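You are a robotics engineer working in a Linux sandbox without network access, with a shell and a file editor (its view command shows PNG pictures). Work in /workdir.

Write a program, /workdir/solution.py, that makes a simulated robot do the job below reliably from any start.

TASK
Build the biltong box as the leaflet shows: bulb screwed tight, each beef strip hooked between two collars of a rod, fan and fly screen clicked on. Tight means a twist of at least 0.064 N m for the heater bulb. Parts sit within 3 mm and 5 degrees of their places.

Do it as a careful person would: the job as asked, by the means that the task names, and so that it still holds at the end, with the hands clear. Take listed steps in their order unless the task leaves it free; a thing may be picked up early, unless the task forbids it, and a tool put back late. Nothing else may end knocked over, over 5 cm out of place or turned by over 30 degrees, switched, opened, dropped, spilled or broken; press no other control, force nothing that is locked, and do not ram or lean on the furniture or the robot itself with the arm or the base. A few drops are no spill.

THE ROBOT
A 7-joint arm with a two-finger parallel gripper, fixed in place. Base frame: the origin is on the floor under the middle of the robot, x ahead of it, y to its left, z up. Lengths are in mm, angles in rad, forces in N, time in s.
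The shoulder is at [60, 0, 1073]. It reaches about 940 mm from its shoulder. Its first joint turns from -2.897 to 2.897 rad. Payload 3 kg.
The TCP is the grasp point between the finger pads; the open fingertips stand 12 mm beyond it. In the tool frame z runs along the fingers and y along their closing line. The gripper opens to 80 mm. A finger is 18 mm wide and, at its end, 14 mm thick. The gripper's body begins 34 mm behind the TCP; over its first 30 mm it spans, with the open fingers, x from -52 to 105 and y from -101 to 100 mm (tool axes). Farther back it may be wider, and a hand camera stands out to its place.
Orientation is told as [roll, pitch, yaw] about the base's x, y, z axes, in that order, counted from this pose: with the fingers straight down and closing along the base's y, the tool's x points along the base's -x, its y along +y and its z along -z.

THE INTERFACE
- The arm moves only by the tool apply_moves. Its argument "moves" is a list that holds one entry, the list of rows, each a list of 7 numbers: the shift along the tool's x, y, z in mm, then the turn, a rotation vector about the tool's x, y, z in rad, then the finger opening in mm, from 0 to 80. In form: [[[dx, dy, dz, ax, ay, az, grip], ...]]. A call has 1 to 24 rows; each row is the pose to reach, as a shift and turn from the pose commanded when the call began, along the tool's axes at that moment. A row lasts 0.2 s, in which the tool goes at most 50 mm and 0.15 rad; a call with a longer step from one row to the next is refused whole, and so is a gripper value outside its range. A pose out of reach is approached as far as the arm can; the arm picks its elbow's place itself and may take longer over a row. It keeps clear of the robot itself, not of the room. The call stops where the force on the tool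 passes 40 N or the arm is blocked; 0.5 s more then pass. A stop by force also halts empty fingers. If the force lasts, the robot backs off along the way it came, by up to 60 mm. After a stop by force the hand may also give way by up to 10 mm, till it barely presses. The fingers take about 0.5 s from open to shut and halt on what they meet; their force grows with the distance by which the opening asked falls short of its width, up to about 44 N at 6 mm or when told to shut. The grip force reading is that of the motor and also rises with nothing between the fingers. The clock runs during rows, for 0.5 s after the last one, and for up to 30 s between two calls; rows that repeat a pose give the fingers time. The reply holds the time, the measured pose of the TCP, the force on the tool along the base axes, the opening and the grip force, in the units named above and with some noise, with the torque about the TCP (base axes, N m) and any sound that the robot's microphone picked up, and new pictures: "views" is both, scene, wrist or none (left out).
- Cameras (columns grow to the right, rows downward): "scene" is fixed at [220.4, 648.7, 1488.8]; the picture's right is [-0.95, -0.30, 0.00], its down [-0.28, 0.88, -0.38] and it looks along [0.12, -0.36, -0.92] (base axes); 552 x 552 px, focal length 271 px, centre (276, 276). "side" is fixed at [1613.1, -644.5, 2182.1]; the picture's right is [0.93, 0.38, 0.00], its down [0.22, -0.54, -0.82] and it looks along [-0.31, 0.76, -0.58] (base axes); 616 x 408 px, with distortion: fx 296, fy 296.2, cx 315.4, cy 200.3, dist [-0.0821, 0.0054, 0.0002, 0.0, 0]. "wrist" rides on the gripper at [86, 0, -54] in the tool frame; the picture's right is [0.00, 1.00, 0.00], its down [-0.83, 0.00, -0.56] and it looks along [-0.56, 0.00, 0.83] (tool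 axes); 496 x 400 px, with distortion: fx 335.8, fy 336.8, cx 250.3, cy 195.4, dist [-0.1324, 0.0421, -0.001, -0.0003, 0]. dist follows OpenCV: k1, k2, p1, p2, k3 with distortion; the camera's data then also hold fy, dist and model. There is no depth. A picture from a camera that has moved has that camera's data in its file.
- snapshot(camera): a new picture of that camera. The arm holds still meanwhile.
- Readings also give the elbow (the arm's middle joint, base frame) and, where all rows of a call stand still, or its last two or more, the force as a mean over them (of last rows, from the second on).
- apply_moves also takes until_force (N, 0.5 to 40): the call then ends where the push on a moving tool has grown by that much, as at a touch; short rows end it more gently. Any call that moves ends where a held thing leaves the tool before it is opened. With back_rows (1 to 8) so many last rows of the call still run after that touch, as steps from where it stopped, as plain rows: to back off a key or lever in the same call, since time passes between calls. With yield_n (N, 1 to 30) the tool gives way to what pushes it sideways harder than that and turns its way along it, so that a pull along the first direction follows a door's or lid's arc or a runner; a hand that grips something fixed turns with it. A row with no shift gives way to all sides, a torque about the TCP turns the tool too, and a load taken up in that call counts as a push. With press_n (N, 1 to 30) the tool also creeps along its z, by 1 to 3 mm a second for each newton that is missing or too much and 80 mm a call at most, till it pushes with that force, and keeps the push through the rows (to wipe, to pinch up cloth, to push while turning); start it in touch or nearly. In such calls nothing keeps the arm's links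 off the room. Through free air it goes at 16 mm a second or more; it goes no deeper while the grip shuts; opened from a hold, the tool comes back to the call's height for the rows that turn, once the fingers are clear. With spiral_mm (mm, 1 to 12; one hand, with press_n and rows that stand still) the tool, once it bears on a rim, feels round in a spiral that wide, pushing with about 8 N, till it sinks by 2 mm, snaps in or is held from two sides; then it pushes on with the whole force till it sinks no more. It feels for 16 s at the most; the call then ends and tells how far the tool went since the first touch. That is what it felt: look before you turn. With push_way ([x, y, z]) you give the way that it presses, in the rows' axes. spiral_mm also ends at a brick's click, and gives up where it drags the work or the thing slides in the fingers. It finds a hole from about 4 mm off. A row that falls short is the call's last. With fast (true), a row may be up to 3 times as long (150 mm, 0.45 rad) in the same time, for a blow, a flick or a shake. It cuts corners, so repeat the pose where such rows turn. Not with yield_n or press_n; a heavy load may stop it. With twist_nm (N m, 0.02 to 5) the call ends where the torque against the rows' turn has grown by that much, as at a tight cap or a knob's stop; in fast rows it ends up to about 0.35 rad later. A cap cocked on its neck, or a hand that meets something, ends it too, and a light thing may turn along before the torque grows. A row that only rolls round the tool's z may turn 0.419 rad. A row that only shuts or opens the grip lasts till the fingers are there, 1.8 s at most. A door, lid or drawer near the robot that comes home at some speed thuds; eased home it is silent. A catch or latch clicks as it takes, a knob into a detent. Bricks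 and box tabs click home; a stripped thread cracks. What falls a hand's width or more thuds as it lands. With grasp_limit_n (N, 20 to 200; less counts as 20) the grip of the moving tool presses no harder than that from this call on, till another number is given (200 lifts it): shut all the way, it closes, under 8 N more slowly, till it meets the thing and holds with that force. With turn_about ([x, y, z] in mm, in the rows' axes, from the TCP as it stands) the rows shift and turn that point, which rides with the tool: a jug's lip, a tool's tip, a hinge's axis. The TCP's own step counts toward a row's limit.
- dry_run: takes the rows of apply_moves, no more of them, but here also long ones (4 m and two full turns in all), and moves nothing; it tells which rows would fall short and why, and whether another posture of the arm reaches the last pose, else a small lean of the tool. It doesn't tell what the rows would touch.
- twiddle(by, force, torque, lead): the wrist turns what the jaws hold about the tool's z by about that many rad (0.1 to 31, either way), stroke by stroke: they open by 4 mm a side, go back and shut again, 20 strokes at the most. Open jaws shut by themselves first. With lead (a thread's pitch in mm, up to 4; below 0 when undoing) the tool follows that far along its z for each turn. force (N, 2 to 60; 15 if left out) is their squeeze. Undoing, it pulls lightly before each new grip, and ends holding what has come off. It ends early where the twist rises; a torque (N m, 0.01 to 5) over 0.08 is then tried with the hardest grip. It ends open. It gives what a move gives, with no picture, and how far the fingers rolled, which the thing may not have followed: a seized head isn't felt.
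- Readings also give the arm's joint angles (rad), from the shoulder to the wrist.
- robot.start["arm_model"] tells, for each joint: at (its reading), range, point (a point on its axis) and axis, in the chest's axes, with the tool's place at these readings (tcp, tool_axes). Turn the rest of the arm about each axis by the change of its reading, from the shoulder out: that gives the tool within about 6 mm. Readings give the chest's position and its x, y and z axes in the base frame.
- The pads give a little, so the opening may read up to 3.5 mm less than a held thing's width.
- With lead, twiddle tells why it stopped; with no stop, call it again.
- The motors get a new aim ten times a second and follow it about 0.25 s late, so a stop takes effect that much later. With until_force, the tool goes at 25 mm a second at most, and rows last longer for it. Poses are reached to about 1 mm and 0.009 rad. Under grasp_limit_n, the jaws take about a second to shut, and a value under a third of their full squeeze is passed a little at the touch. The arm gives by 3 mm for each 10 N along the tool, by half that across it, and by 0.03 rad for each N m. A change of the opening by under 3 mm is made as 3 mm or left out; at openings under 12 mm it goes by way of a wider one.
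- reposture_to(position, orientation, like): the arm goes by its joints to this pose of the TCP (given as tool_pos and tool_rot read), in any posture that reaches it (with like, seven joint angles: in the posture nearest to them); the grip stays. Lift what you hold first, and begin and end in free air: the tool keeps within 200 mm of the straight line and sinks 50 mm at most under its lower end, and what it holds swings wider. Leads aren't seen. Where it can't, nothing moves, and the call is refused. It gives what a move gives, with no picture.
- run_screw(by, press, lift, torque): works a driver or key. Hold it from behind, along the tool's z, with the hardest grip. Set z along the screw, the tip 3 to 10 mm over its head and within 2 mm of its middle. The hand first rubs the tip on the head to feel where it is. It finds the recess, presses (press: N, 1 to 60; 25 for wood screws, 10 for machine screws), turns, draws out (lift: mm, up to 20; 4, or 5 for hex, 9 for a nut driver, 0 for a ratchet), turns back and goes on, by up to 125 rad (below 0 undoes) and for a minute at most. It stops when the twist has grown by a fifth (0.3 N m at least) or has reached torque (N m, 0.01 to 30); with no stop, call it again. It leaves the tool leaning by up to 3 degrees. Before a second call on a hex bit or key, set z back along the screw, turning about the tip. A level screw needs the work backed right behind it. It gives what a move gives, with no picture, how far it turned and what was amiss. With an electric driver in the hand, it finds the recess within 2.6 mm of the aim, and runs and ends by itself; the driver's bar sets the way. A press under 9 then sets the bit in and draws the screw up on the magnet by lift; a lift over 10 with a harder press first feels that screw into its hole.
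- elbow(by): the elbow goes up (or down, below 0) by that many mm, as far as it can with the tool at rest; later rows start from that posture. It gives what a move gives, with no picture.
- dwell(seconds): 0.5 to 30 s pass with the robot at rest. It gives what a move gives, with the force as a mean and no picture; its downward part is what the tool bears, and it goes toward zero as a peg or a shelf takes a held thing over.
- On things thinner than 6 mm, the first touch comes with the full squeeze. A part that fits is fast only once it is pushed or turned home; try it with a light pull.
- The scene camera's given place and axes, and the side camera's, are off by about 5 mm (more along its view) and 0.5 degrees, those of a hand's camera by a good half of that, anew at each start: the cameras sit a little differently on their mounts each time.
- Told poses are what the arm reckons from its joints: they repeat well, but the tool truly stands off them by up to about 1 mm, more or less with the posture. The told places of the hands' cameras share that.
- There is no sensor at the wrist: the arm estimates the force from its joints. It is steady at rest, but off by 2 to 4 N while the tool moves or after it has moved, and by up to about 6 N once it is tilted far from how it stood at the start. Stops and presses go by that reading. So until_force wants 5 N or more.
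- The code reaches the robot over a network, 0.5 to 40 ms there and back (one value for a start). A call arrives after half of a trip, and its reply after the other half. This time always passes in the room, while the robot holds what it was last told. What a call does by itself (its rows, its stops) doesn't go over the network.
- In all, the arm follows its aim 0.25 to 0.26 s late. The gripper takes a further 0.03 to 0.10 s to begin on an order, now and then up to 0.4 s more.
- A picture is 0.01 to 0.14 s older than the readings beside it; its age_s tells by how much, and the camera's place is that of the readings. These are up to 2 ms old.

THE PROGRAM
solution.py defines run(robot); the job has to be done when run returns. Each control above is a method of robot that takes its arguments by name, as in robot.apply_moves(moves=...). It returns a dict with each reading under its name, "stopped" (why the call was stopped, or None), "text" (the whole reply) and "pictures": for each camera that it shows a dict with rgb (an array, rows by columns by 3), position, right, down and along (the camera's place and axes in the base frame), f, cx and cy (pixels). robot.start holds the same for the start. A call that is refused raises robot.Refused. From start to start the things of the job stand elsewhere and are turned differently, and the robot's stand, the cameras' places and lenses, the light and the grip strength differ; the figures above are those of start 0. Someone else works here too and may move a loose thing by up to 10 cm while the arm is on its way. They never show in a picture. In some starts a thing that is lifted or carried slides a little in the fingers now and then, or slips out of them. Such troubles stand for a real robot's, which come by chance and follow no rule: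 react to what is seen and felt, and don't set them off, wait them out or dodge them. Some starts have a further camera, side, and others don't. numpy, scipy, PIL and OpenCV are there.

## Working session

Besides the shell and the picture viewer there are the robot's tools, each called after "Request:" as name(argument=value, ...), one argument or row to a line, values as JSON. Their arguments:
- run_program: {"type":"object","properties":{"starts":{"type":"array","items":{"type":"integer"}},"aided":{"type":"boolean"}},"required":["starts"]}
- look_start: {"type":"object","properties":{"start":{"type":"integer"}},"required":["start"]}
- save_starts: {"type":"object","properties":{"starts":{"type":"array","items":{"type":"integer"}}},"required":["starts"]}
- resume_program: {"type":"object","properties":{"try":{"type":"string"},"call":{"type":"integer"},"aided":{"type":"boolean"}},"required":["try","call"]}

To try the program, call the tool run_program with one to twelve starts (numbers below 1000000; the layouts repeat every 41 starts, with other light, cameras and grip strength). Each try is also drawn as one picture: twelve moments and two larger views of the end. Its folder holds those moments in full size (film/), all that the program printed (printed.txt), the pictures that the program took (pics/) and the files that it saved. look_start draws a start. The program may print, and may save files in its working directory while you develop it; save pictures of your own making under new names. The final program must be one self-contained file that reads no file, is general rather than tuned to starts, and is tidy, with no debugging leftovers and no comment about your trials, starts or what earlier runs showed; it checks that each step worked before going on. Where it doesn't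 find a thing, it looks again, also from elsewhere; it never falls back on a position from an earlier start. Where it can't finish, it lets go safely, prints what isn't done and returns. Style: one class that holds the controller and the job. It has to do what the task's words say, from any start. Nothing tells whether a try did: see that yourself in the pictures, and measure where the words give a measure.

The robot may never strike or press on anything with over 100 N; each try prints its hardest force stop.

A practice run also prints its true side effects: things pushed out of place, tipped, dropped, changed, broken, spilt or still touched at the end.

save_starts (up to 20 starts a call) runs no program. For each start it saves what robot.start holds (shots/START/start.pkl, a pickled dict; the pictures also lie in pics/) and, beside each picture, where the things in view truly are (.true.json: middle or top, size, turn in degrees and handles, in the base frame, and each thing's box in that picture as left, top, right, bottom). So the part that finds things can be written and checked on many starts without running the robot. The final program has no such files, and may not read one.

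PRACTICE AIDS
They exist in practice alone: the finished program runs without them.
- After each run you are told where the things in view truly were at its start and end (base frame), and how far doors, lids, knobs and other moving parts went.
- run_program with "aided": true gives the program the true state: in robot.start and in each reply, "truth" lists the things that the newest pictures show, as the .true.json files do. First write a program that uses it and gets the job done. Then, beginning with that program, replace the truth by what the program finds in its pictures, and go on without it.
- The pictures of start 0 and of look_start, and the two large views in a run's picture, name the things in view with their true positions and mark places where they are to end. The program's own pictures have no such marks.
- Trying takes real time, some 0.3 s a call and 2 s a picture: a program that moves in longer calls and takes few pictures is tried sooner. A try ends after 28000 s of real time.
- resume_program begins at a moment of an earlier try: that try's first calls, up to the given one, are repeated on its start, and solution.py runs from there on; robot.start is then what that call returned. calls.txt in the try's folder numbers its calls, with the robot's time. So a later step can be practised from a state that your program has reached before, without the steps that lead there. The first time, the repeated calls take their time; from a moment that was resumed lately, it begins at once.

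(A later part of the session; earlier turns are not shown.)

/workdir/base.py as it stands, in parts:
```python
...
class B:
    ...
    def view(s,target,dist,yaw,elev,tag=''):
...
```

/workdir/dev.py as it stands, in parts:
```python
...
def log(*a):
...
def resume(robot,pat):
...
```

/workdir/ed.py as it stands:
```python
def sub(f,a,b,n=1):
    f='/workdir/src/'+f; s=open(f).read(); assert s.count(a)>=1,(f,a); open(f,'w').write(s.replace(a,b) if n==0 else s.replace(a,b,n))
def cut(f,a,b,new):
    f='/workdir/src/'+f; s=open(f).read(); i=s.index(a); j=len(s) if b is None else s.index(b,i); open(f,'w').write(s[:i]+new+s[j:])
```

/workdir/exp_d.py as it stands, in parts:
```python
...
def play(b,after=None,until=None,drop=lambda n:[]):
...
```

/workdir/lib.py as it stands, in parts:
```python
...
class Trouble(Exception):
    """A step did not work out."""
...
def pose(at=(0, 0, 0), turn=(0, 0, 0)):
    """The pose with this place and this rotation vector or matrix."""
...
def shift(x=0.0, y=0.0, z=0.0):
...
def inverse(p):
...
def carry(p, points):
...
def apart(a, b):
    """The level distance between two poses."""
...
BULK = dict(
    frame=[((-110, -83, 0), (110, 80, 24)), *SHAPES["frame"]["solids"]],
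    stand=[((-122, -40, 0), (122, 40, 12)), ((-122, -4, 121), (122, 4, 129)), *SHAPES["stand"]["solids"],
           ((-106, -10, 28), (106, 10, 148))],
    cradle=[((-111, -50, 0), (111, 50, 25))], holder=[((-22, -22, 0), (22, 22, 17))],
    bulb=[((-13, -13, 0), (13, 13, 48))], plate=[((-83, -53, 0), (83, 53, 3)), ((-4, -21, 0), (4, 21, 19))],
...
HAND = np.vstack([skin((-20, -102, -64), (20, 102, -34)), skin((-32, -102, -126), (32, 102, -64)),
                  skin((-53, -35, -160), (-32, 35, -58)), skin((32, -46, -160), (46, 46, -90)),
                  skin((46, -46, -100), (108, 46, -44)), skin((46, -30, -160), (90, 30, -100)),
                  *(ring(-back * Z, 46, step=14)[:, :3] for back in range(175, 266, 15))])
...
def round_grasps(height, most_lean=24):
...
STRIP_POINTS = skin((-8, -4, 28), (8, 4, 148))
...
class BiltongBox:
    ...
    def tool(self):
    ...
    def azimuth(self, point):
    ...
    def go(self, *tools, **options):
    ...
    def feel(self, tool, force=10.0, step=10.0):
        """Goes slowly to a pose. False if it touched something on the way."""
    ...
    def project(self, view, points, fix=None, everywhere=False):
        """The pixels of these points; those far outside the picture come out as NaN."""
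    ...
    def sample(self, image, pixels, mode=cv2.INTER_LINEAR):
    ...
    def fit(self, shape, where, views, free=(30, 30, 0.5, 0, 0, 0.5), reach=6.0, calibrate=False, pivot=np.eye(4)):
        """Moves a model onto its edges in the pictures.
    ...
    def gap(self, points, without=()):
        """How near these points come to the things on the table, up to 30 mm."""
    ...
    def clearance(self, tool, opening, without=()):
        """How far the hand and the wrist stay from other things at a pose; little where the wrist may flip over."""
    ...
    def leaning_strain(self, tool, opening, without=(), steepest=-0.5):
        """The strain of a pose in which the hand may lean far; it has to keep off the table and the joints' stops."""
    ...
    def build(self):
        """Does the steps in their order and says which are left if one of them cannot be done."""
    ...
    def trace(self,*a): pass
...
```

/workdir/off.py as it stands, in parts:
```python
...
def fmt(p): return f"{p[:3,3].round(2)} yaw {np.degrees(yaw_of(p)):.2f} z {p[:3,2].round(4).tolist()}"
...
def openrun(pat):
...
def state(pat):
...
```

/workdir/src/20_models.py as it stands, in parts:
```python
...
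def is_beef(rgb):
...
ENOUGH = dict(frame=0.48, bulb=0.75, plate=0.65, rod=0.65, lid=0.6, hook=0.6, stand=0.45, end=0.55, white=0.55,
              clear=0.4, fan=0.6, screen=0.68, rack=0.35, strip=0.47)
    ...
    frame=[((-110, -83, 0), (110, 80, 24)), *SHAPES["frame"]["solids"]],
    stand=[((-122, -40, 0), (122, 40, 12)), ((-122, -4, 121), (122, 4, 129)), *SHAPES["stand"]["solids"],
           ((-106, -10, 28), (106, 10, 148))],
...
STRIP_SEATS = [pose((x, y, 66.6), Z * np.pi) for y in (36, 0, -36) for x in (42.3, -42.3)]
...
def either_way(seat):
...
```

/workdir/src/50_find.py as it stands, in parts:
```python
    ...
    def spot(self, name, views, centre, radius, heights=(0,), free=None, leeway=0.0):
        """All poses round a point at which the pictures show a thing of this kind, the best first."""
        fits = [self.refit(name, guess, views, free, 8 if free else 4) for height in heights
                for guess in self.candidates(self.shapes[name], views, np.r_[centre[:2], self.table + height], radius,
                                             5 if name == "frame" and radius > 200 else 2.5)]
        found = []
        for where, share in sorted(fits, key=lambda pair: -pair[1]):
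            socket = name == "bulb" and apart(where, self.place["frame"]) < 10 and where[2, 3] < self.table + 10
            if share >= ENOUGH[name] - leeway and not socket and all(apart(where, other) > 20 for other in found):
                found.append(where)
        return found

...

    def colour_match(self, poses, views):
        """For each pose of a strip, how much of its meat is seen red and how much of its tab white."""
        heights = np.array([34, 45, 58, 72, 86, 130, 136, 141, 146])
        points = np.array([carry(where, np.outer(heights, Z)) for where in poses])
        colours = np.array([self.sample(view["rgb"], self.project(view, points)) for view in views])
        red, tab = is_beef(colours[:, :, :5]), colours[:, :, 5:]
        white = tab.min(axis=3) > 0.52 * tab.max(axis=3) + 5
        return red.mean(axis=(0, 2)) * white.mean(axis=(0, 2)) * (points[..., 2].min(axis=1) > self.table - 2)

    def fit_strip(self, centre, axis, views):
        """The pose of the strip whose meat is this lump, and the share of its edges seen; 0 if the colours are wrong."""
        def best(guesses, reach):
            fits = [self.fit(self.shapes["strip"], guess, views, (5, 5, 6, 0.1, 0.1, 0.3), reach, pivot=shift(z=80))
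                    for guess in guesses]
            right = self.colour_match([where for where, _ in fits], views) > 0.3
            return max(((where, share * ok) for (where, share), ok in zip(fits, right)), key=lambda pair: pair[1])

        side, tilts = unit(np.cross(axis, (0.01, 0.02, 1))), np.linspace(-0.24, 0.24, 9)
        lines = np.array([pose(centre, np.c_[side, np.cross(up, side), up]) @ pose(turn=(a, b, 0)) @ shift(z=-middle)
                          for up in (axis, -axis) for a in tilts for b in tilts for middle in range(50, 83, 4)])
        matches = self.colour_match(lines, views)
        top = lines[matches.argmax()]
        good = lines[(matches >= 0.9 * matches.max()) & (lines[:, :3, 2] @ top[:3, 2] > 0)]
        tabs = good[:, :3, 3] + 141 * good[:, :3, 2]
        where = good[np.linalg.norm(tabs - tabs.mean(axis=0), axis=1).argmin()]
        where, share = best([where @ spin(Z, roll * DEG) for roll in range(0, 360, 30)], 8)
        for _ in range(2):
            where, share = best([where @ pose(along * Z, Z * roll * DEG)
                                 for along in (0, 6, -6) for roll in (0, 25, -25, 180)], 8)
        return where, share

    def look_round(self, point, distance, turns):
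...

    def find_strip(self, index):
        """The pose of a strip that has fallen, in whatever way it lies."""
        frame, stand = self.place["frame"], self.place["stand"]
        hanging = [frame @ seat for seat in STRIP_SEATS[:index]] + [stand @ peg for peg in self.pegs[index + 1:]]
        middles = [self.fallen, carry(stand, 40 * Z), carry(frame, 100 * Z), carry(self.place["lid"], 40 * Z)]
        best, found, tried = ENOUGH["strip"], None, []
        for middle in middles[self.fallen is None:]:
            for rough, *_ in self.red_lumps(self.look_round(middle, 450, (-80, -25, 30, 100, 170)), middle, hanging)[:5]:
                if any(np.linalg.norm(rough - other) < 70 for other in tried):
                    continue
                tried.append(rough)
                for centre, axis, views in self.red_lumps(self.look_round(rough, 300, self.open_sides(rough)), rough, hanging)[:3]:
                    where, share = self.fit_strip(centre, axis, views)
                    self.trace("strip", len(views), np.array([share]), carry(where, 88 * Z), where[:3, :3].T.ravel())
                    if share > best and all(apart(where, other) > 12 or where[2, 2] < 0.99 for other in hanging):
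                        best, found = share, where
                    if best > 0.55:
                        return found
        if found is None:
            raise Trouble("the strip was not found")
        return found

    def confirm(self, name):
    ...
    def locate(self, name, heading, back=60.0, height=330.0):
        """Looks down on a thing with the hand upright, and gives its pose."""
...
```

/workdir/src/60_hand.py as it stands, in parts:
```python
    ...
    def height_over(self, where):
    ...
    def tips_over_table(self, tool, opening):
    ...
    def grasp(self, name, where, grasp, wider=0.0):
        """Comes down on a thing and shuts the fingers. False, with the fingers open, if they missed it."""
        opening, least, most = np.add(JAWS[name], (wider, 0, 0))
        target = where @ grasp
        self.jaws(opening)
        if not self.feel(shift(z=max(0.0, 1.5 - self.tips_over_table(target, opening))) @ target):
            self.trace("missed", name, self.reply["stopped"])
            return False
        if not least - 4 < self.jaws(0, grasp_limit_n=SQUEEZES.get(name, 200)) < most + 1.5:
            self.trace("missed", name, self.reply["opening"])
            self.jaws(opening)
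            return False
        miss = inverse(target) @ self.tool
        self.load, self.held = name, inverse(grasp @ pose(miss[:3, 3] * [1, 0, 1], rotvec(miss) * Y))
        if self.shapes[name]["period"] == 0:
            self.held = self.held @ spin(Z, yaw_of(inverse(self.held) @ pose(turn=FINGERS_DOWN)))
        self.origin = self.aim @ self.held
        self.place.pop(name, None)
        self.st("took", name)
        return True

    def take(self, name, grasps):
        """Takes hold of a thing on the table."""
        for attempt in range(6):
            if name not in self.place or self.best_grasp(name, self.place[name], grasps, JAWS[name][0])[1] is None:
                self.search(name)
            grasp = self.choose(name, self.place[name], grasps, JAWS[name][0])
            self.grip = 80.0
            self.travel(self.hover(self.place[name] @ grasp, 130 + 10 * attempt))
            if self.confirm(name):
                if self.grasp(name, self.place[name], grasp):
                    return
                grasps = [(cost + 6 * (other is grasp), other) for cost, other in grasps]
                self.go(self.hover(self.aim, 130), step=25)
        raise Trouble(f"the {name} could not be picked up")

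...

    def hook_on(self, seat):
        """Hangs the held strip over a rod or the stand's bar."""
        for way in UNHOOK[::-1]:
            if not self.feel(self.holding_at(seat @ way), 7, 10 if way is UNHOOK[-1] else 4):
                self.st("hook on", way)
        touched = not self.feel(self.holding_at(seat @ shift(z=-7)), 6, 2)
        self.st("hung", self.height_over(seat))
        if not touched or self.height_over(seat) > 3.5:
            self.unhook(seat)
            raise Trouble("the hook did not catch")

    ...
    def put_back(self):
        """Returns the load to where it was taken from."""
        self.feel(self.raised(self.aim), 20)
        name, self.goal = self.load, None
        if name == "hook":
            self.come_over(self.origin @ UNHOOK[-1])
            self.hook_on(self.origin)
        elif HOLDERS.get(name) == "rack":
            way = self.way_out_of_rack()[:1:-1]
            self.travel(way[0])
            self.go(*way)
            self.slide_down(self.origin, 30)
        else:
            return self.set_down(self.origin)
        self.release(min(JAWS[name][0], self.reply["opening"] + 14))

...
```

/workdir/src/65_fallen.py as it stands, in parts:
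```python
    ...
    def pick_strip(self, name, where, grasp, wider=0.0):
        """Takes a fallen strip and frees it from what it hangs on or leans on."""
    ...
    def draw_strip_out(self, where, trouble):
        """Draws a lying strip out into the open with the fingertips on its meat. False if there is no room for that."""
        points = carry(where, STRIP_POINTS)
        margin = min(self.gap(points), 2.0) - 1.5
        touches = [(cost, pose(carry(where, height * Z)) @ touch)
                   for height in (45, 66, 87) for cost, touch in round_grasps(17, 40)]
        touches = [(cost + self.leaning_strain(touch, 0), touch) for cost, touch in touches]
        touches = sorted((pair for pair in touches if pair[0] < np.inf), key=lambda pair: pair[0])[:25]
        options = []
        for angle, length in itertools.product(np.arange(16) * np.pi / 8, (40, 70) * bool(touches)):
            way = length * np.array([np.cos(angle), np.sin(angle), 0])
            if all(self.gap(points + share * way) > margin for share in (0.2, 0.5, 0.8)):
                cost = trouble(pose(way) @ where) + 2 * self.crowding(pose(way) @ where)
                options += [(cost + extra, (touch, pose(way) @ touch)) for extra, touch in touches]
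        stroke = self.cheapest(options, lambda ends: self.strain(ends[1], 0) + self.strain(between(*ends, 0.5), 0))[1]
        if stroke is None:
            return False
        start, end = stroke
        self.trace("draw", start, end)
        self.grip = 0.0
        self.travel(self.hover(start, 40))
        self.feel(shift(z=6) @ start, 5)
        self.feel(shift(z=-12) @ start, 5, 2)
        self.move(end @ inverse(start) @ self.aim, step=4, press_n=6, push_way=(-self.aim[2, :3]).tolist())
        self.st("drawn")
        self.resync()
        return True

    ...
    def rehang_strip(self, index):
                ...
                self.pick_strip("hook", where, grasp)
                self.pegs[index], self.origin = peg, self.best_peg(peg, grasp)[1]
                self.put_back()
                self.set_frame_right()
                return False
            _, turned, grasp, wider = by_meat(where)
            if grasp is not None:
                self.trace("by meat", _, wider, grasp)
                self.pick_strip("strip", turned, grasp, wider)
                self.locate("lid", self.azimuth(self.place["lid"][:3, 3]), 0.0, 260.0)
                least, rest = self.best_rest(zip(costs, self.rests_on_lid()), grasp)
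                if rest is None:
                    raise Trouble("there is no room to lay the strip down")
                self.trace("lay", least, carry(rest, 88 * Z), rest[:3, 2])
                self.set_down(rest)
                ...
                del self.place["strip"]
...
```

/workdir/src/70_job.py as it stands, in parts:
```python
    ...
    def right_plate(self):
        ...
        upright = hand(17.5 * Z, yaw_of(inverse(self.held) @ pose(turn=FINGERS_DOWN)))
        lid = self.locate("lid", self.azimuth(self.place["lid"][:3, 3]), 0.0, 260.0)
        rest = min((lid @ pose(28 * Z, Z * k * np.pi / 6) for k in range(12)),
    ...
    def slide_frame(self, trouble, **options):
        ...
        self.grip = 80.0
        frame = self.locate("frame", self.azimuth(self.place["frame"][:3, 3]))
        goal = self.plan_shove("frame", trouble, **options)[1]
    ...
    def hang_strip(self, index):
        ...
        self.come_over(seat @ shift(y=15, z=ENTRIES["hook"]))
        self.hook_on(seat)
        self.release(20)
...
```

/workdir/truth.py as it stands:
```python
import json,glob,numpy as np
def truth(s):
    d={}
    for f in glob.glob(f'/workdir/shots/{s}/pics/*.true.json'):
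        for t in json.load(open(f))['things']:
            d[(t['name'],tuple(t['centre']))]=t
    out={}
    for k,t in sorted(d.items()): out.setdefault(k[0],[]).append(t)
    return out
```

Request:
run_program(
  starts=[54,55,56,57],
  aided=true,
)

```text
start 54: the program ran to its end; ended at 2264 s after 1161 calls; force stops 0; side effects: none; picture: runs/056_start54/film.png
truly, at the start (base frame, mm): biltong box frame middle [629.0, 59.0, 852.0], turned -91.0 degrees; drip plate middle [589.0, -137.0, 749.0], turned 174.0 degrees; notched end panel middle [664.0, 303.0, 852.0], turned -73.0 degrees; notched end panel middle [702.0, 315.0, 852.0], turned -73.0 degrees; clear front panel middle [740.0, 326.0, 852.0], turned -73.0 degrees; white back panel middle [778.0, 338.0, 852.0], turned -73.0 degrees; hanging rod middle [367.0, 77.0, 758.0], turned -96.0 degrees; hanging rod middle [403.0, 73.0, 758.0], turned -96.0 degrees; hanging rod middle [439.0, 69.0, 758.0], turned -96.0 degrees; hooked beef strip middle [486.0, -267.0, 828.0], turned -9.0 degrees; hooked beef strip middle [523.0, -273.0, 828.0], turned -9.0 degrees; hooked beef strip middle [559.0, -279.0, 828.0], turned -9.0 degrees; hooked beef strip middle [596.0, -284.0, 828.0], turned -9.0 degrees; hooked beef strip middle [632.0, -290.0, 828.0], turned -9.0 degrees; hooked beef strip middle [669.0, -295.0, 828.0], turned -9.0 degrees; biltong box lid middle [490.0, 340.0, 754.0], turned -89.0 degrees
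truly, at the end (base frame, mm): biltong box frame middle [629.0, 57.0, 852.0], turned -91.0 degrees; drip plate middle [630.0, 57.0, 823.0], turned -91.0 degrees; notched end panel middle [628.0, -42.0, 864.0], turned 179.0 degrees; notched end panel middle [632.0, 156.0, 864.0], turned 179.0 degrees; clear front panel middle [732.0, 323.0, 852.0], turned -73.0 degrees; white back panel middle [699.0, 55.0, 864.0], turned -91.0 degrees; hanging rod middle [666.0, 56.0, 932.0], turned -92.0 degrees; hanging rod middle [631.0, 58.0, 932.0], turned -91.0 degrees; hanging rod middle [594.0, 58.0, 932.0], turned -92.0 degrees; hooked beef strip middle [551.0, -165.0, 748.0], turned -34.0 degrees; hooked beef strip middle [522.0, -273.0, 828.0], turned -9.0 degrees; hooked beef strip middle [559.0, -279.0, 828.0], turned -9.0 degrees; hooked beef strip middle [595.0, -284.0, 828.0], turned -9.0 degrees; hooked beef strip middle [632.0, -290.0, 828.0], turned -9.0 degrees; hooked beef strip middle [669.0, -295.0, 828.0], turned -9.0 degrees; biltong box lid middle [490.0, 340.0, 754.0], turned -89.0 degrees
strip 1: the hook slipped out of the fingers
strip 1: the lid could not be located
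strip 1: the lid could not be located
strip 1: the lid could not be located
strip 1: the lid could not be located
GAVE UP strip0

start 55: the program ran to its end; ended at 1901 s after 973 calls; force stops 0; side effects: none; picture: runs/056_start55/film.png
truly, at the start (base frame, mm): biltong box frame middle [552.0, -44.0, 852.0], turned 10.0 degrees; drip plate middle [539.0, -236.0, 749.0], turned 20.0 degrees; notched end panel middle [672.0, 211.0, 852.0], turned -100.0 degrees; notched end panel middle [711.0, 204.0, 852.0], turned -100.0 degrees; clear front panel middle [751.0, 196.0, 852.0], turned -100.0 degrees; white back panel middle [790.0, 189.0, 852.0], turned -100.0 degrees; hanging rod middle [314.0, -70.0, 758.0], turned -80.0 degrees; hanging rod middle [350.0, -64.0, 758.0], turned -80.0 degrees; hanging rod middle [385.0, -58.0, 758.0], turned -80.0 degrees; hooked beef strip middle [469.0, -399.0, 828.0], turned 2.0 degrees; hooked beef strip middle [506.0, -397.0, 828.0], turned 2.0 degrees; hooked beef strip middle [543.0, -396.0, 828.0], turned 2.0 degrees; hooked beef strip middle [580.0, -395.0, 828.0], turned 2.0 degrees; hooked beef strip middle [617.0, -393.0, 828.0], turned 2.0 degrees; hooked beef strip middle [654.0, -392.0, 828.0], turned 2.0 degrees; biltong box lid middle [428.0, 229.0, 754.0], turned -119.0 degrees
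truly, at the end (base frame, mm): biltong box frame middle [590.0, -37.0, 852.0], turned -1.0 degrees; drip plate middle [590.0, -36.0, 823.0], turned -2.0 degrees; notched end panel middle [689.0, -37.0, 864.0], turned 89.0 degrees; notched end panel middle [491.0, -35.0, 864.0], turned 89.0 degrees; clear front panel middle [751.0, 197.0, 852.0], turned -100.0 degrees; white back panel middle [591.0, 34.0, 864.0], turned 179.0 degrees; hanging rod middle [591.0, 0.0, 932.0], turned -1.0 degrees; hanging rod middle [591.0, -36.0, 932.0], turned -1.0 degrees; hanging rod middle [590.0, -71.0, 932.0], turned -1.0 degrees; hooked beef strip middle [633.0, 0.0, 895.0], turned 179.0 degrees; hooked beef strip middle [548.0, 1.0, 895.0], turned 179.0 degrees; hooked beef strip middle [632.0, -37.0, 895.0], turned 179.0 degrees; hooked beef strip middle [501.0, -383.0, 764.0], turned 159.0 degrees; hooked beef strip middle [617.0, -393.0, 828.0], turned 2.0 degrees; hooked beef strip middle [654.0, -391.0, 828.0], turned 2.0 degrees; biltong box lid middle [428.0, 229.0, 754.0], turned -119.0 degrees
the drip plate: the plate slipped out of the fingers
strip 1: the hook slipped out of the fingers
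strip 2: the hook slipped out of the fingers
strip 3: the hook slipped out of the fingers
strip 4: the hook slipped out of the fingers
strip 4: the fallen strip is out of reach
strip 4: the fallen strip is out of reach
strip 4: the fallen strip is out of reach
strip 4: the fallen strip is out of reach
GAVE UP strip3

start 56: the program ran to its end; ended at 3226 s after 1768 calls; force stops 1, the hardest at 40 N; side effects: none; picture: runs/056_start56/film.png
truly, at the start (base frame, mm): biltong box frame middle [468.0, 434.0, 852.0], turned 155.0 degrees; drip plate middle [619.0, 265.0, 749.0], turned 45.0 degrees; notched end panel middle [360.0, 673.0, 852.0], turned -44.0 degrees; notched end panel middle [388.0, 702.0, 852.0], turned -44.0 degrees; clear front panel middle [416.0, 730.0, 852.0], turned -44.0 degrees; white back panel middle [443.0, 759.0, 852.0], turned -44.0 degrees; hanging rod middle [292.0, 287.0, 758.0], turned -37.0 degrees; hanging rod middle [314.0, 316.0, 758.0], turned -37.0 degrees; hanging rod middle [336.0, 344.0, 758.0], turned -37.0 degrees; hooked beef strip middle [646.0, 135.0, 828.0], turned 42.0 degrees; hooked beef strip middle [673.0, 160.0, 828.0], turned 42.0 degrees; hooked beef strip middle [701.0, 184.0, 828.0], turned 42.0 degrees; hooked beef strip middle [728.0, 209.0, 828.0], turned 42.0 degrees; hooked beef strip middle [756.0, 234.0, 828.0], turned 42.0 degrees; hooked beef strip middle [783.0, 259.0, 828.0], turned 42.0 degrees; biltong box lid middle [192.0, 590.0, 754.0], turned -72.0 degrees
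truly, at the end (base frame, mm): biltong box frame middle [485.0, 438.0, 852.0], turned 138.0 degrees; drip plate middle [484.0, 436.0, 823.0], turned 138.0 degrees; notched end panel middle [410.0, 503.0, 864.0], turned -132.0 degrees; notched end panel middle [558.0, 371.0, 864.0], turned -131.0 degrees; clear front panel middle [392.0, 696.0, 852.0], turned -63.0 degrees; white back panel middle [438.0, 385.0, 864.0], turned -42.0 degrees; hanging rod middle [460.0, 411.0, 932.0], turned -41.0 degrees; hanging rod middle [484.0, 437.0, 932.0], turned -42.0 degrees; hanging rod middle [508.0, 464.0, 932.0], turned -42.0 degrees; hooked beef strip middle [428.0, 438.0, 895.0], turned -41.0 degrees; hooked beef strip middle [492.0, 382.0, 895.0], turned -41.0 degrees; hooked beef strip middle [452.0, 465.0, 895.0], turned -42.0 degrees; hooked beef strip middle [515.0, 409.0, 895.0], turned -42.0 degrees; hooked beef strip middle [476.0, 491.0, 895.0], turned -42.0 degrees; hooked beef strip middle [494.0, 427.0, 897.0], turned -41.0 degrees; biltong box lid middle [192.0, 590.0, 754.0], turned -72.0 degrees
strip 1: the hook slipped out of the fingers
strip 2: the hook slipped out of the fingers
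strip 3: the hook slipped out of the fingers
strip 4: the hook slipped out of the fingers
strip 5: the hook slipped out of the fingers
strip 6: the hook slipped out of the fingers
strip 6: the strip was not found
strip 6: the strip was not found
strip 6: the strip was not found
strip 6: the strip was not found
GAVE UP strip5

start 57: the program ran to its end; ended at 2260 s after 1262 calls; force stops 0; side effects: none; picture: runs/056_start57/film.png
truly, at the start (base frame, mm): biltong box frame middle [462.0, 359.0, 852.0], turned 148.0 degrees; drip plate middle [627.0, 205.0, 749.0], turned 52.0 degrees; notched end panel middle [282.0, 559.0, 852.0], turned -50.0 degrees; notched end panel middle [312.0, 584.0, 852.0], turned -50.0 degrees; clear front panel middle [343.0, 610.0, 852.0], turned -50.0 degrees; white back panel middle [374.0, 635.0, 852.0], turned -50.0 degrees; hanging rod middle [321.0, 192.0, 758.0], turned -47.0 degrees; hanging rod middle [348.0, 216.0, 758.0], turned -47.0 degrees; hanging rod middle [374.0, 241.0, 758.0], turned -47.0 degrees; hooked beef strip middle [652.0, 55.0, 828.0], turned 43.0 degrees; hooked beef strip middle [679.0, 80.0, 828.0], turned 43.0 degrees; hooked beef strip middle [705.0, 106.0, 828.0], turned 43.0 degrees; hooked beef strip middle [732.0, 131.0, 828.0], turned 43.0 degrees; hooked beef strip middle [759.0, 157.0, 828.0], turned 43.0 degrees; hooked beef strip middle [786.0, 182.0, 828.0], turned 43.0 degrees; biltong box lid middle [169.0, 473.0, 754.0], turned 139.0 degrees
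truly, at the end (base frame, mm): biltong box frame middle [462.0, 359.0, 852.0], turned 148.0 degrees; drip plate middle [462.0, 358.0, 823.0], turned 148.0 degrees; notched end panel middle [378.0, 411.0, 864.0], turned -122.0 degrees; notched end panel middle [546.0, 306.0, 864.0], turned -122.0 degrees; clear front panel middle [343.0, 610.0, 852.0], turned -50.0 degrees; white back panel middle [425.0, 299.0, 864.0], turned 148.0 degrees; hanging rod middle [442.0, 328.0, 932.0], turned -32.0 degrees; hanging rod middle [461.0, 359.0, 932.0], turned 148.0 degrees; hanging rod middle [482.0, 389.0, 932.0], turned -32.0 degrees; hooked beef strip middle [408.0, 349.0, 895.0], turned -32.0 degrees; hooked beef strip middle [733.0, 131.0, 828.0], turned 44.0 degrees; hooked beef strip middle [760.0, 156.0, 828.0], turned 44.0 degrees; hooked beef strip middle [787.0, 182.0, 828.0], turned 44.0 degrees; biltong box lid middle [163.0, 478.0, 754.0], turned 139.0 degrees; small round fan middle [540.0, 56.0, 755.0], turned -40.0 degrees; teal fly screen middle [597.0, -16.0, 746.0], turned -78.0 degrees
strip 1: the hook slipped out of the fingers
strip 2: the hook slipped out of the fingers
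strip 2: the hook did not catch
strip 3: the hook slipped out of the fingers
strip 3: the strip was not found
strip 3: the strip was not found
strip 3: the strip was not found
strip 3: the strip was not found
GAVE UP strip2
```

```bash
cd /workdir && ./SS 056
```

```text
== 056_start54
  ...  c22 g23  <373 p55 SLIP> FOUND5v0.82[,549,-167,748.44]up0.07p69 BYmeat204.53w0.0 g20 <543 p102 TROUBLE strip 1 the lid could not be located> FOUND5v0.83[,549,-166,748.06]up0.07p116 BYmeat205.93w0.0 g20 <743 p156 TROUBLE strip 1 the lid could not be located> FOUND5v0.82[,550,-166,748.91]up0.07p170 BYmeat203.49w0.0 g20 <947 p210 TROUBLE strip 1 the lid could not be located> FOUND5v0.82[,550,-166,748.81]up0.07p224 BYmeat202.2w0.0 g20 <1151 p264 TROUBLE strip 1 the lid could not be located> <1160 p264 GAVE UP>
== 056_start55
  plate@219 c8 g42 <164 p22 NOTE row 7: the held thing left the tool heard: thud> <164 p22 TROUBLE the drip plate the plate slipped out of the fingers> c15 c8 g42 seat0.2 g42 seat-1.6 sits0.82(1,0,1)p32
  strip0@514  c25 g24  <409 p60 SLIP> <410 p60 NOTE None heard: thud> FOUND5v0.82[,495,-253,747.96]up0.07p74 BYtab212.13 g25 hung2.4 c25 g24 hung1.5 sits0.32(-0,1,0)p81 sits0.54(0,1,0)p82
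  strip1@630  c25 g24  <529 p84 SLIP> FOUND5v0.72[,604,-227,799.54]upp98 BYtab1.65 g25 hung-0.6 c25 g23 hung-0.3 sits0.6(0,2,0)p105
  strip2@747  c6 g24  <646 p107 SLIP> FOUND5v0.70[,619,-223,799.66]upp121 BYtab1.68 g24 hung-0.5 c6 g24 hung-0.3 sits0.4(-1,1,0)p128
  ...  c6 g24  <763 p130 SLIP> FOUND5v0.63[,502,-383,763.95]up0.02p144 <815 p145 TROUBLE strip 4 the fallen strip is out of reach> FOUND5v0.66[,501,-383,,764.05]up0.02p159 <867 p160 TROUBLE strip 4 the fallen strip is out of reach> FOUND5v0.66[,502,-383,763.54]up0.02p174 <919 p175 TROUBLE strip 4 the fallen strip is out of reach> FOUND5v0.67[,501,-383,765.39]upp189 <971 p190 TROUBLE strip 4 the fallen strip is out of reach> <972 p190 GAVE UP>
== 056_start56
  rod2@410 c23 <355 p53 missed rod row 14: the force on the tool changed by as much as was asked; the command> c23 <364 p54 missed rod row 14: the force on the tool changed by as much as was asked; the command> c29 <373 p55 missed rod row 16: the force on the tool changed by as much as was asked; the command> c29 <382 p56 missed rod row 17: the force on the tool changed by as much as was asked; the command> c30 g26 SHOVE cradle 22.61[-0, 21, 0.0]0.00 seat0.2 sits0.79(-1,-0,-1)p60
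  strip0@579  c22 g26  <425 p62 SLIP> <426 p62 NOTE None heard: thud> FOUND5v0.77[590,194,753.33]up-0.09p76 BYmeat205.39w0.0 g17 LAY184.22 FOUND5v0.80[164,497,765.23]up0.06p87 BYtab111.68 g27 hung3.0 c22 g27 hung0.1 sits0.56(-0,2,1)p94
  strip1@750  c22 g27  <594 p96 SLIP> FOUND5v0.78[604,322,748.99]up0.07p110 BYmeat275.09w0.0 g15 LAY217.01 FOUND5v0.82[169,499,765.66]up0.06p121 BYtab203.15 g27 hung0.1 c22 g27 hung0.3 sits0.6(0,2,1)p128
  strip2@921  c3 g27  <765 p130 SLIP> FOUND5v0.74[617,345,757.37]up0.24p144 BYmeat276.44w0.0 g17 LAY217.56 FOUND5v0.82[169,498,765.41]up0.06p155 BYtab206.61 g26 hung0.0 c3 g27 hung0.5 sits0.55(0,0,0)p162
  strip3@1092  c3 g27  <936 p164 SLIP> FOUND5v0.63[602,385,798.43]up0.96p178 BYmeat375.87w0.0 g17 LAY316.48 <998 p179 NOTE row 12: the force on the tool passed its limit at 40 N (the readings are from af> FOUND5v0.83[167,501,765,]up0.07p189 BYtab145.58 g27 hung0.5 c3 g27 hung-0.1 sits0.64(-0,2,1)p196
  strip4@1265  c3 g27  <1107 p198 SLIP> FOUND5v0.80[655,388,748.75]up0.08p212 BYmeat284.87w0.0 g16 LAY219.1 FOUND5v0.83[161,496,765.61]up0.07p223 BYtab210.5 g27 hung0.3 c3 g26 hung-0.1 sits0.64(0,1,0)p230
  ...  c3 g26  <1283 p232 SLIP> FOUND2v0.34[531,330,938.92]up0.96p251 FOUND2v0.00[473,213,780.28]up0.87p251 FOUND2v0.38[379,679,802.79]up0.91p266 <1396 p266 TROUBLE strip 6 the strip was not found> FOUND2v0.33[530,330,948.08]up0.91p285 FOUND2v0.00[475,217,783.57]up0.84p285 FOUND2v0.32[350,692,827.43]up0.81p305 FOUND2v0.00[327,685,797.54]up0.92p305 <1534 p305 TROUBLE strip 6 the strip was not found> FOUND2v0.00[477,216,782.61]up0.83p324 FOUND2v0.00[373,661,793.55]up0.63p334 <1652 p339 TROUBLE strip 6 the strip was not found> FOUND3v0.29[532,331.,,943.89]up0.98p358 FOUND2v0.00[472,219,786.32]up0.88p358 FOUND2v0.00[318,679,796.35]up0.62p373 <1766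 p373 TROUBLE strip 6 the strip was not found> <1767 p373 GAVE UP>
== 056_start57
  strip0@564  c22 g21  <400 p63 SLIP> FOUND5v0.72[579,262,748.92]up0.09p77 BYmeat265.81w0.0 g17 LAY188.92 FOUND5v0.38[208,443,762.58]up-0.05p88 FOUND5v0.78[175,403,765.99]up0.07p88 BYtab182.3 g30 hung1.0 c22 g21 hung-0.7 sits0.31(0,0,0)p95 sits0.24(0,0,0)p96 sits0.55(1,0,0)p97
  strip1@820  c21 g20  <579 p99 SLIP> FOUND5v0.00[693,84,791,]up0.88p113 FOUND5v0.74[650.,,120,757.61]up0.02p113 BYmeat386.18w0.0 g17 LAY294.99 FOUND5v0.69[136,570,765,]up0.08p125 BYtab176.84 g30 hung3.7 <703 p126 TROUBLE strip 2 the hook did not catch> hung3.7 FOUND5v0.58[658,,78,812,]upp141 BYtab22.84 g30 hung0.3 c22 g21 hung-0.4 sits0.44(-0,1,0)p148
  ...  c3 g21  <835 p150 SLIP> FOUND2v0.39[483,347,821.86]up-0.76p164 <951 p184 TROUBLE strip 3 the strip was not found> FOUND2v0.41[480,348,817.53]up-0.76p198 <1054 p213 TROUBLE strip 3 the strip was not found> FOUND3v0.33[478,348,815.55]up-0.76p227 <1157 p242 TROUBLE strip 3 the strip was not found> FOUND2v0.41[482,347,819.83]up-0.77p256 <1260 p271 TROUBLE strip 3 the strip was not found> <1261 p271 GAVE UP>
```

```bash
cd /workdir; python3 - <<'E'
from mont import mont
import cv2,numpy as np,subprocess
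ims=[]
for run,idx in (('056_start56','233,240,241'),('056_start57','160,162,163'),('056_start55','141,143,144')):
    subprocess.run(['python3','mont.py',run,idx,'1','3']); ims.append(cv2.imread('v/m.png'))
cv2.imwrite('v/m.png',np.vstack(ims))
E
grep -n "lid " runs/056_start54/log.txt | sed -n 2,8p | cut -c1-120
```

```text
37:[44 p12] lid 0.43 [489.64 348.87 740.  ] yaw 90.67 z [0.0, 0.0, 1.0]
93:[157 p22] lid 0.85 [489.58 339.46 740.  ] yaw 90.75 z [0.0, 0.0, 1.0]
217:[432 p70] lid 0.47 [488.79 339.75 740.  ] yaw 90.51 z [0.0, 0.0, 1.0]
220:[438 p72] lid 0.6 [692.43 342.61 706.92] yaw 104.56 z [0.3854, 0.1598, 0.9088]
221:[438 p72] lid 0.28 [661.78 194.95 735.82] yaw 179.57 z [0.0097, -0.0166, 0.9998]
222:[438 p72] lid 0.19 [617.5  172.87 732.9 ] yaw 99.62 z [-0.0081, -0.0095, 0.9999]
223:[438 p72] lid 0.31 [387.29 179.36 729.94] yaw 85.00 z [-0.2729, -0.2157, 0.9376]
```

View /workdir/v/m.png

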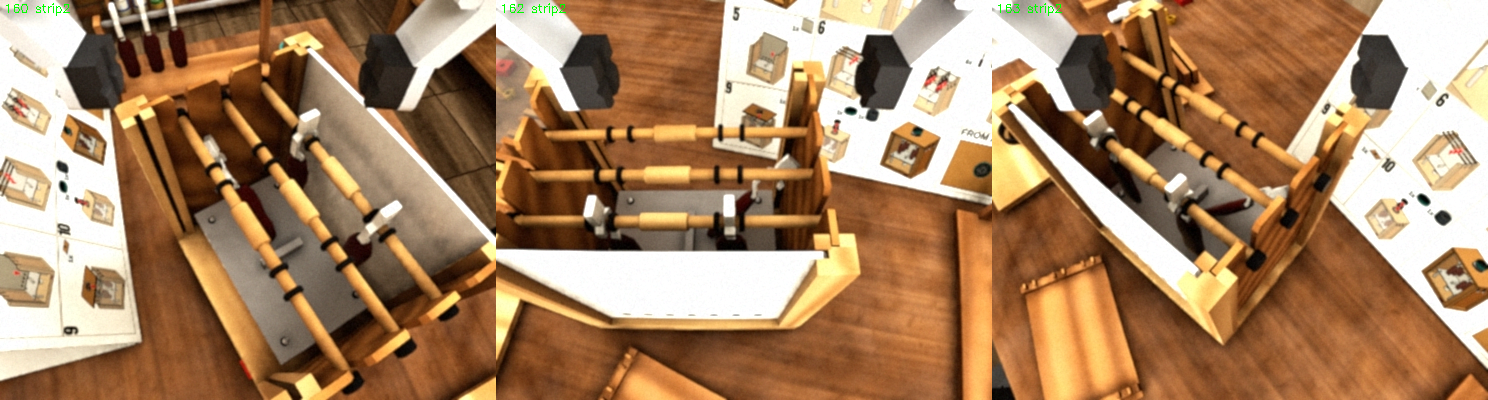

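```bash
cd /workdir && sed -n '/DUMP rod1/,/DUMP rod2/p' runs/056_start56/log.txt | grep -E "chose|missed|ELBOW|shove|took|rod 0" | cut -c1-140; sed -n '/DUMP rod0/,/DUMP rod1/p' runs/056_start56/log.txt | grep -E "shove"; grep -A8 "lay 316" runs/056_start56/log.txt | cut -c1-330; grep "strip 5" runs/056_start55/log.txt | tail -1; cat > t47.py <<'E'
from off import *
import collections
b=state('056_start55/state_strip2*'); b.bulk["stand"] = BULK["stand"][:-1] + [carry(peg, box) for peg in b.pegs[4:] for box in BULK["hook"]]
import re
l=[l for l in open('runs/056_start55/log.txt') if '] strip 5' in l][-1]; v=re.findall(r'\[([^\]]*)\]',l); at=np.array(v[2].split(),float); R=Rotation.from_matrix(np.array(v[3].split(),float).reshape(3,3).T).as_matrix(); w=pose(at,R)@shift(z=-88)
print(carry(inverse(b.place['stand'])@w,[29*Z,141*Z]), b.gap(carry(w,STRIP_POINTS)))
why=collections.Counter()
for h in (45,66,87):
  for c,t in round_grasps(17,56):
    t=pose(carry(w,h*Z))@t; s=b.leaning_strain(t,0)
    if s<np.inf: print(h,c/0.6,round(s),t[:3,2])
    elif b.gap(carry(t,HAND))<1: why['hand']+=1
    else: why[round(b.clearance(t,0))]+=1
print(why)
E
python3 t47.py | tail -20
```

```text
[349 p52] chose rod 22.73 [ 0.    1.55 22.36] yaw -0.00 z [0.0, -0.309, -0.9511]
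[353 p53] rod 0.9 [337.39 344.55 740.  ] yaw 142.80 z [0.0, 0.0, 1.0]
[355 p53] missed rod stopped in row 14: the force on the tool changed by as much as was asked; the commanded pose now lies on the row's line
[356 p53] chose rod 22.81 [ 0.    1.55 22.36] yaw 180.00 z [0.0, -0.309, -0.9511]
[358 p53] ELBOW 81.09
[362 p54] rod 0.89 [337.2  345.13 740.  ] yaw 142.85 z [0.0, 0.0, 1.0]
[364 p54] missed rod stopped in row 14: the force on the tool changed by as much as was asked; the commanded pose now lies on the row's line
[365 p54] chose rod 28.73 [ 0.    1.55 22.36] yaw -0.00 z [0.0, -0.309, -0.9511]
[367 p54] ELBOW 84.35
[371 p55] rod 0.91 [337.36 344.31 740.  ] yaw 142.78 z [0.0, 0.0, 1.0]
[373 p55] missed rod stopped in row 16: the force on the tool changed by as much as was asked; the commanded pose now lies on the row's line
[374 p55] chose rod 28.81 [ 0.    1.55 22.36] yaw 180.00 z [0.0, -0.309, -0.9511]
[376 p55] ELBOW 70.7
[380 p56] rod 0.85 [336.9  345.13 740.  ] yaw 142.82 z [0.0, 0.0, 1.0]
[382 p56] missed rod stopped in row 17: the force on the tool changed by as much as was asked; the commanded pose now lies on the row's line
[383 p56] chose rod 30.34 [ 0.    1.04 22.49] yaw -0.00 z [0.0, -0.2079, -0.9781]
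[385 p56] ELBOW 75.2
[389 p57] rod 0.89 [336.73 344.2  740.  ] yaw 142.83 z [0.0, 0.0, 1.0]
[392 p57] took rod z 22.2 F [ 0.1  2.3 -0.4] T [-0.16  0.12 -0.11] op 10.4 26.7 q3 0.03  
[392 p57] shove cradle 22.61 [-0. 21.  0.] yaw 0.00 z [0.0, 0.0, 1.0]
[393 p57] shoved z 22.6 F [ 0.2  2.  -1.7] T [-0.3   0.03 -0.18] op 10.4 26.7 q3 0.03  
[397 p58] held rod 0.56 0.6 0.29 0.56
[401 p59] held rod 0.62 0.6 0.29 0.54
[410 p60] sits rod 0.79 [-0.71 -0.41 -0.84] yaw 0.20 z [-0.0051, -0.0008, 1.0]
[332 p49] shove cradle 25.04 [-0.  0.  0.] yaw 0.00 z [0.0, 0.0, 1.0]
[993 p179] lay 316.48 [169.2  499.33 768.  ] [-0.95 -0.3   0.  ]
[998 p179] NOTE stopped in row 12: the force on the tool passed its limit at 40 N (the readings are from after the stop); the commanded pose is now the measured one stops so far: 1, the hardest at 40 N
[998 p179] HIT [167.2 498.2 772.5] yaw 17.51 z [0.4685, 0.152, -0.8703] [1.264, 0.489, 0.12, 2.293, -1.421, 0.504, -0.757] [117.1, 213.0, 1313.1] [-1.5  0.4  1.7]
[1005 p180] ELBOW 32.31
[1010 p181] ELBOW 37.37
[1036 p189] strip 5 [0.83] [167.93 501.32 765.2 ] [-0.31  0.95  0.01 -0.07 -0.01 -1.   -0.95 -0.31  0.07]
[1036 p189] by tab 145.58 [ -0.    -3.32 143.24] yaw -90.00 z [0.0, 0.829, -0.5592]
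[1037 p189] ELBOW 15.97
[1043 p189] took hook z 32.6 F [-0.9  0.4 -2.2] T [-0.32 -0.25 -0.04] op 5.8 27.3 q3 -0.02  stops so far: 1, the hardest at 40 N
[967 p189] strip 5 [0.67] [ 501.97 -383.02  765.39] [ 0.02  0.05  1.    0.36  0.93 -0.06 -0.93  0.36 -0.  ]
[[  -4.74   -9.39   25.37]
 [-107.47   35.23   25.41]] 5.157294303355002
45 0.0 32 [ 0.  0. -1.]
45 0.0 33 [ 0.  0. -1.]
45 0.0 29 [ 0.  0. -1.]
45 0.0 29 [ 0.  0. -1.]
66 0.0 29 [ 0.  0. -1.]
87 56.00000000000001 46 [-0.14 -0.82 -0.56]
87 56.00000000000001 46 [ 0.14 -0.82 -0.56]
Counter({'hand': 800, -18: 2, -5: 1})
```

```bash
cd /workdir && python3 - <<'E'
from ed import *
sub('65_fallen.py','''                self.pick_strip("strip", turned, grasp, wider)
                self.locate("lid", self.azimuth(self.place["lid"][:3, 3]), 0.0, 260.0)
''','''                self.locate_lid()
                self.pick_strip("strip", turned, grasp, wider)
''')
sub('70_job.py','''self.locate("lid", self.azimuth(self.place["lid"][:3, 3]), 0.0, 260.0)''','self.locate_lid()',0)
sub('70_job.py','''self.locate("frame", self.azimuth(self.place["frame"][:3, 3]))''','self.locate_frame()',0)
sub('70_job.py','''        self.grip = 80.0
        frame = self.locate_frame()''','''        frame = self.locate_frame()''')
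sub('70_job.py','''        self.grip = 80.0
        self.locate_frame()''','''        self.locate_frame()''')
open('src/50_find.py','a').write('''
    def locate_frame(self):
        self.grip = 80.0
        return self.locate("frame", self.azimuth(self.place["frame"][:3, 3]))

    def locate_lid(self):
        return self.locate("lid", self.azimuth(self.place["lid"][:3, 3]), 0.0, 260.0)
''')
sub('50_find.py','''            if share >= ENOUGH[name] - leeway and not socket and all''','''            sunken = where[2, 3] < self.table - (25 if name == "frame" else 14)
            if share >= ENOUGH[name] - leeway and not (socket or sunken) and all''')
sub('20_models.py','((-122, -4, 121), (122, 4, 129))','((-122, -7, 118), (122, 7, 132))')
sub('65_fallen.py','round_grasps(17, 40)','round_grasps(17, 56)')
sub('60_hand.py','''    def hook_on(self, seat):
        """Hangs the held strip over a rod or the stand's bar."""''','''    def hook_on(self, seat, slack):
        """Hangs the held strip over a rod or the stand's bar, within slack of its seat."""''')
sub('60_hand.py','self.height_over(seat) > 3.5:','self.height_over(seat) > slack:')
sub('60_hand.py','self.hook_on(self.origin)','self.hook_on(self.origin, 6.0)')
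sub('70_job.py','self.hook_on(seat)','self.hook_on(seat, 3.5)')
sub('60_hand.py','''        if not self.feel(shift(z=max(0.0, 1.5 - self.tips_over_table(target, opening))) @ target):
            self.trace("missed", name, self.reply["stopped"])
            return False
''','''        low = shift(z=max(0.0, 1.5 - self.tips_over_table(target, opening))) @ target
        if not self.feel(low):
            self.trace("missed", name, self.tool[2,3]-low[2,3], self.reply["stopped"])
            if np.linalg.norm((self.tool - low)[:3, 3]) > 4.5:
                return False
            self.go(shift(z=max(0.0, self.tool[2, 3] - low[2, 3]) + 1) @ low)
''')
cut('50_find.py','    def colour_match','    def fit_strip','''    def colours_along(self, poses, heights, views):
        """The colours that the views show at these heights of strips at these poses."""
        points = np.array([carry(where, np.outer(heights, Z)) for where in poses])
        return np.array([self.sample(view["rgb"], self.project(view, points)) for view in views])

    def whiteness(self, poses, views):
        """For each pose of a strip, how much of its tab is seen white."""
        tab = self.colours_along(poses, (130, 136, 141, 146), views)
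        return np.mean(tab.min(axis=3) > 0.52 * tab.max(axis=3) + 5, axis=(0, 2))

    def colour_match(self, poses, views):
        """For each pose of a strip, how well the colours of its meat and its tab are seen there."""
        redness = is_beef(self.colours_along(poses, (34, 45, 58, 72, 86), views)).mean(axis=(0, 2))
        sunken = [carry(where, (34 * Z, 146 * Z))[:, 2].min() < self.table - 2 for where in poses]
        return np.where(sunken, 0.0, redness * self.whiteness(poses, views))

''')
sub('50_find.py','''    def find_strip(self, index):''','''    def caught_hook(self, views, hanging):
        """The pose of a hook that has caught on a rod, apart from those that hang at these poses; or None."""
        spots = [self.place["frame"] @ shift(x, *seat[1:3, 3]) for seat in STRIP_SEATS[::2] for x in range(-84, 85, 3)]
        spots = [spot for spot in spots if all(apart(spot, other) > 9 for other in hanging)]
        fits = [self.fit(self.shapes["hook"], way, views, (3, 2, 3, 0.04, 0.02, 0.05), 5)
                for k in np.argsort(-self.whiteness(spots, views))[:8] for way in either_way(spots[k])]
        where, share = max((fit for fit in fits if all(apart(fit[0], other) > 5 for other in hanging)),
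                           key=lambda fit: fit[1], default=(None, 0.0))
        self.trace("caught", share, where)
        return where if share > 0.45 else None

    def find_strip(self, index):''')
sub('50_find.py','''        if found is None:
            raise Trouble("the strip was not found")''','''        if found is None:
            found = self.caught_hook(self.look_round(carry(frame, 200 * Z), 220, (-60, 0, 60, 150)), hanging)
        if found is None:
            raise Trouble("the strip was not found")''')
E
./build.sh; python3 t47.py | tail -8; cat > t48.py <<'E'
from off import *
for run,index,ps in (('056_start56',5,range(237,242)),('056_start56',5,range(242,247)),('056_start56',5,range(247,252)),('056_start56',5,[230,229,240]),('056_start57',2,range(160,165))):
    b,V,_=openrun(run); b.place=V[ps[-1]]['shot']['place']; b.trace=lambda *a:print(a[0],a[1],fmt(inverse(b.place['frame'])@a[2]))
    hanging=[b.place['frame']@x for x in STRIP_SEATS[:index]]
    print(run,[round(np.linalg.norm(V[p]['told'][:3,3]-carry(b.place['frame'],200*Z))) for p in ps]); b.caught_hook([V[p] for p in ps],hanging)
    if index==5: b.caught_hook([V[p] for p in ps],hanging+[pose((494,427,807))])
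E
python3 t48.py
```

```text
[[  -4.74   -9.39   25.37]
 [-107.47   35.23   25.41]] 5.157294303355002
Counter({'hand': 807, -18: 2, -5: 1})
056_start56 [336, 318, 300, 298, 323]
caught 0.7242268041237113 [-13.41  -0.67  69.65] yaw -179.18 z [-0.0054, 0.0032, 1.0]
caught 0.267260579064588 [34.4  35.34 65.27] yaw 179.98 z [0.0028, -0.0009, 1.0]
056_start56 [285, 321, 467, 585, 527]
caught 0.19626168224299065 [-69.69  -0.08  65.79] yaw 179.85 z [-0.0021, 0.0071, 1.0]
caught 0.19626168224299065 [-69.69  -0.08  65.79] yaw 179.85 z [-0.0021, 0.0071, 1.0]
056_start56 [139, 284, 269, 252, 205]
caught 0.6017316017316018 [-12.51  -0.22  69.14] yaw -179.99 z [-0.0106, 0.0008, 0.9999]
caught 0.2912912912912913 [-33.82  36.87  65.36] yaw -179.45 z [0.0068, -0.0113, 0.9999]
056_start56 [182, 233, 298]
caught 0.5253456221198156 [-11.59  -0.88  66.21] yaw 179.34 z [-0.0035, 0.0104, 0.9999]
caught 0.26666666666666666 [-29.51  35.79  66.19] yaw -0.67 z [-0.0054, -0.0091, 0.9999]
056_start57 [215, 206, 228, 247, 244]
caught 0.19005847953216373 [-35.55 -35.69  69.45] yaw -1.02 z [0.0009, 0.0069, 1.0]
```

```bash
cd /workdir && python3 - <<'E'
from ed import *
sub('65_fallen.py','for height in (45, 66, 87) for cost, touch in round_grasps(17, 56)]','for height in (45, 66, 87, 140) for cost, touch in round_grasps(17, 56)]')
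sub('65_fallen.py','touches = [(cost, pose(carry(where, height * Z)) @ touch)','touches = [(cost + 30 * (height > 100), pose(carry(where, height * Z)) @ touch)')
sub('65_fallen.py','with the fingertips on its meat. False','with the fingertips on top of it. False')
E
./build.sh; sed -i 's/(45,66,87)/(45,66,87,140)/' t47.py; python3 t47.py | tail -12
cat > mkd.sh <<'E'
#!/bin/bash
# mkd.sh RUNDIR TAG UNTIL N : resume with a forced hook drop after N rows in the next step
cd /workdir
sed '/^def run/,$d' exp_d.py > exp_r.py
cat >> exp_r.py <<F
def run(robot):
    b=resume(robot,'$1/state_$2_*'); N=[$4]
    play(b,after='$2',until='$3',drop=lambda n:[('hook',N.pop(0))] if N and n.startswith('strip') else [])
F
./build.sh exp_r.py; ls runs/$1 | grep "state_$2_"
E
chmod +x mkd.sh; grep -h "NOTE drop" runs/056_start5[4567]/log.txt | tr '\n' ' '
```

```text
[[  -4.74   -9.39   25.37]
 [-107.47   35.23   25.41]] 5.157294303355002
140 48.0 35 [-0.13 -0.73 -0.67]
140 56.00000000000001 30 [-0.14 -0.82 -0.56]
140 48.0 41 [ 0.13 -0.73 -0.67]
140 56.00000000000001 44 [ 0.14 -0.82 -0.56]
[357 p53] NOTE drop [('hook', 18)] [394 p58] NOTE drop [('hook', 24)] [514 p82] NOTE drop [('hook', 28)] [630 p105] NOTE drop [('hook', 28)] [747 p128] NOTE drop [('hook', 17)] [410 p60] NOTE drop [('hook', 17)] [579 p94] NOTE drop [('hook', 19)] [750 p128] NOTE drop [('hook', 20)] [921 p162] NOTE drop [('hook', 22)] [1092 p196] NOTE drop [('hook', 19)] [1265 p230] NOTE drop [('hook', 26)] [385 p61] NOTE drop [('hook', 20)] [564 p97] NOTE drop [('hook', 17)] [820 p148] NOTE drop [('hook', 25)] Traceback (most recent call last):
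  File "/workdir/t47.py", line 13, in <module>
    else: why[round(b.clearance(t,0))]+=1
              ~~~~~^^^^^^^^^^^^^^^^^^
OverflowError: cannot convert float infinity to integer
```

```bash
cd /workdir && ./mkd.sh 056_start55 strip2 strip5 17,26,14
```

```text
state_strip2_747.pkl
```

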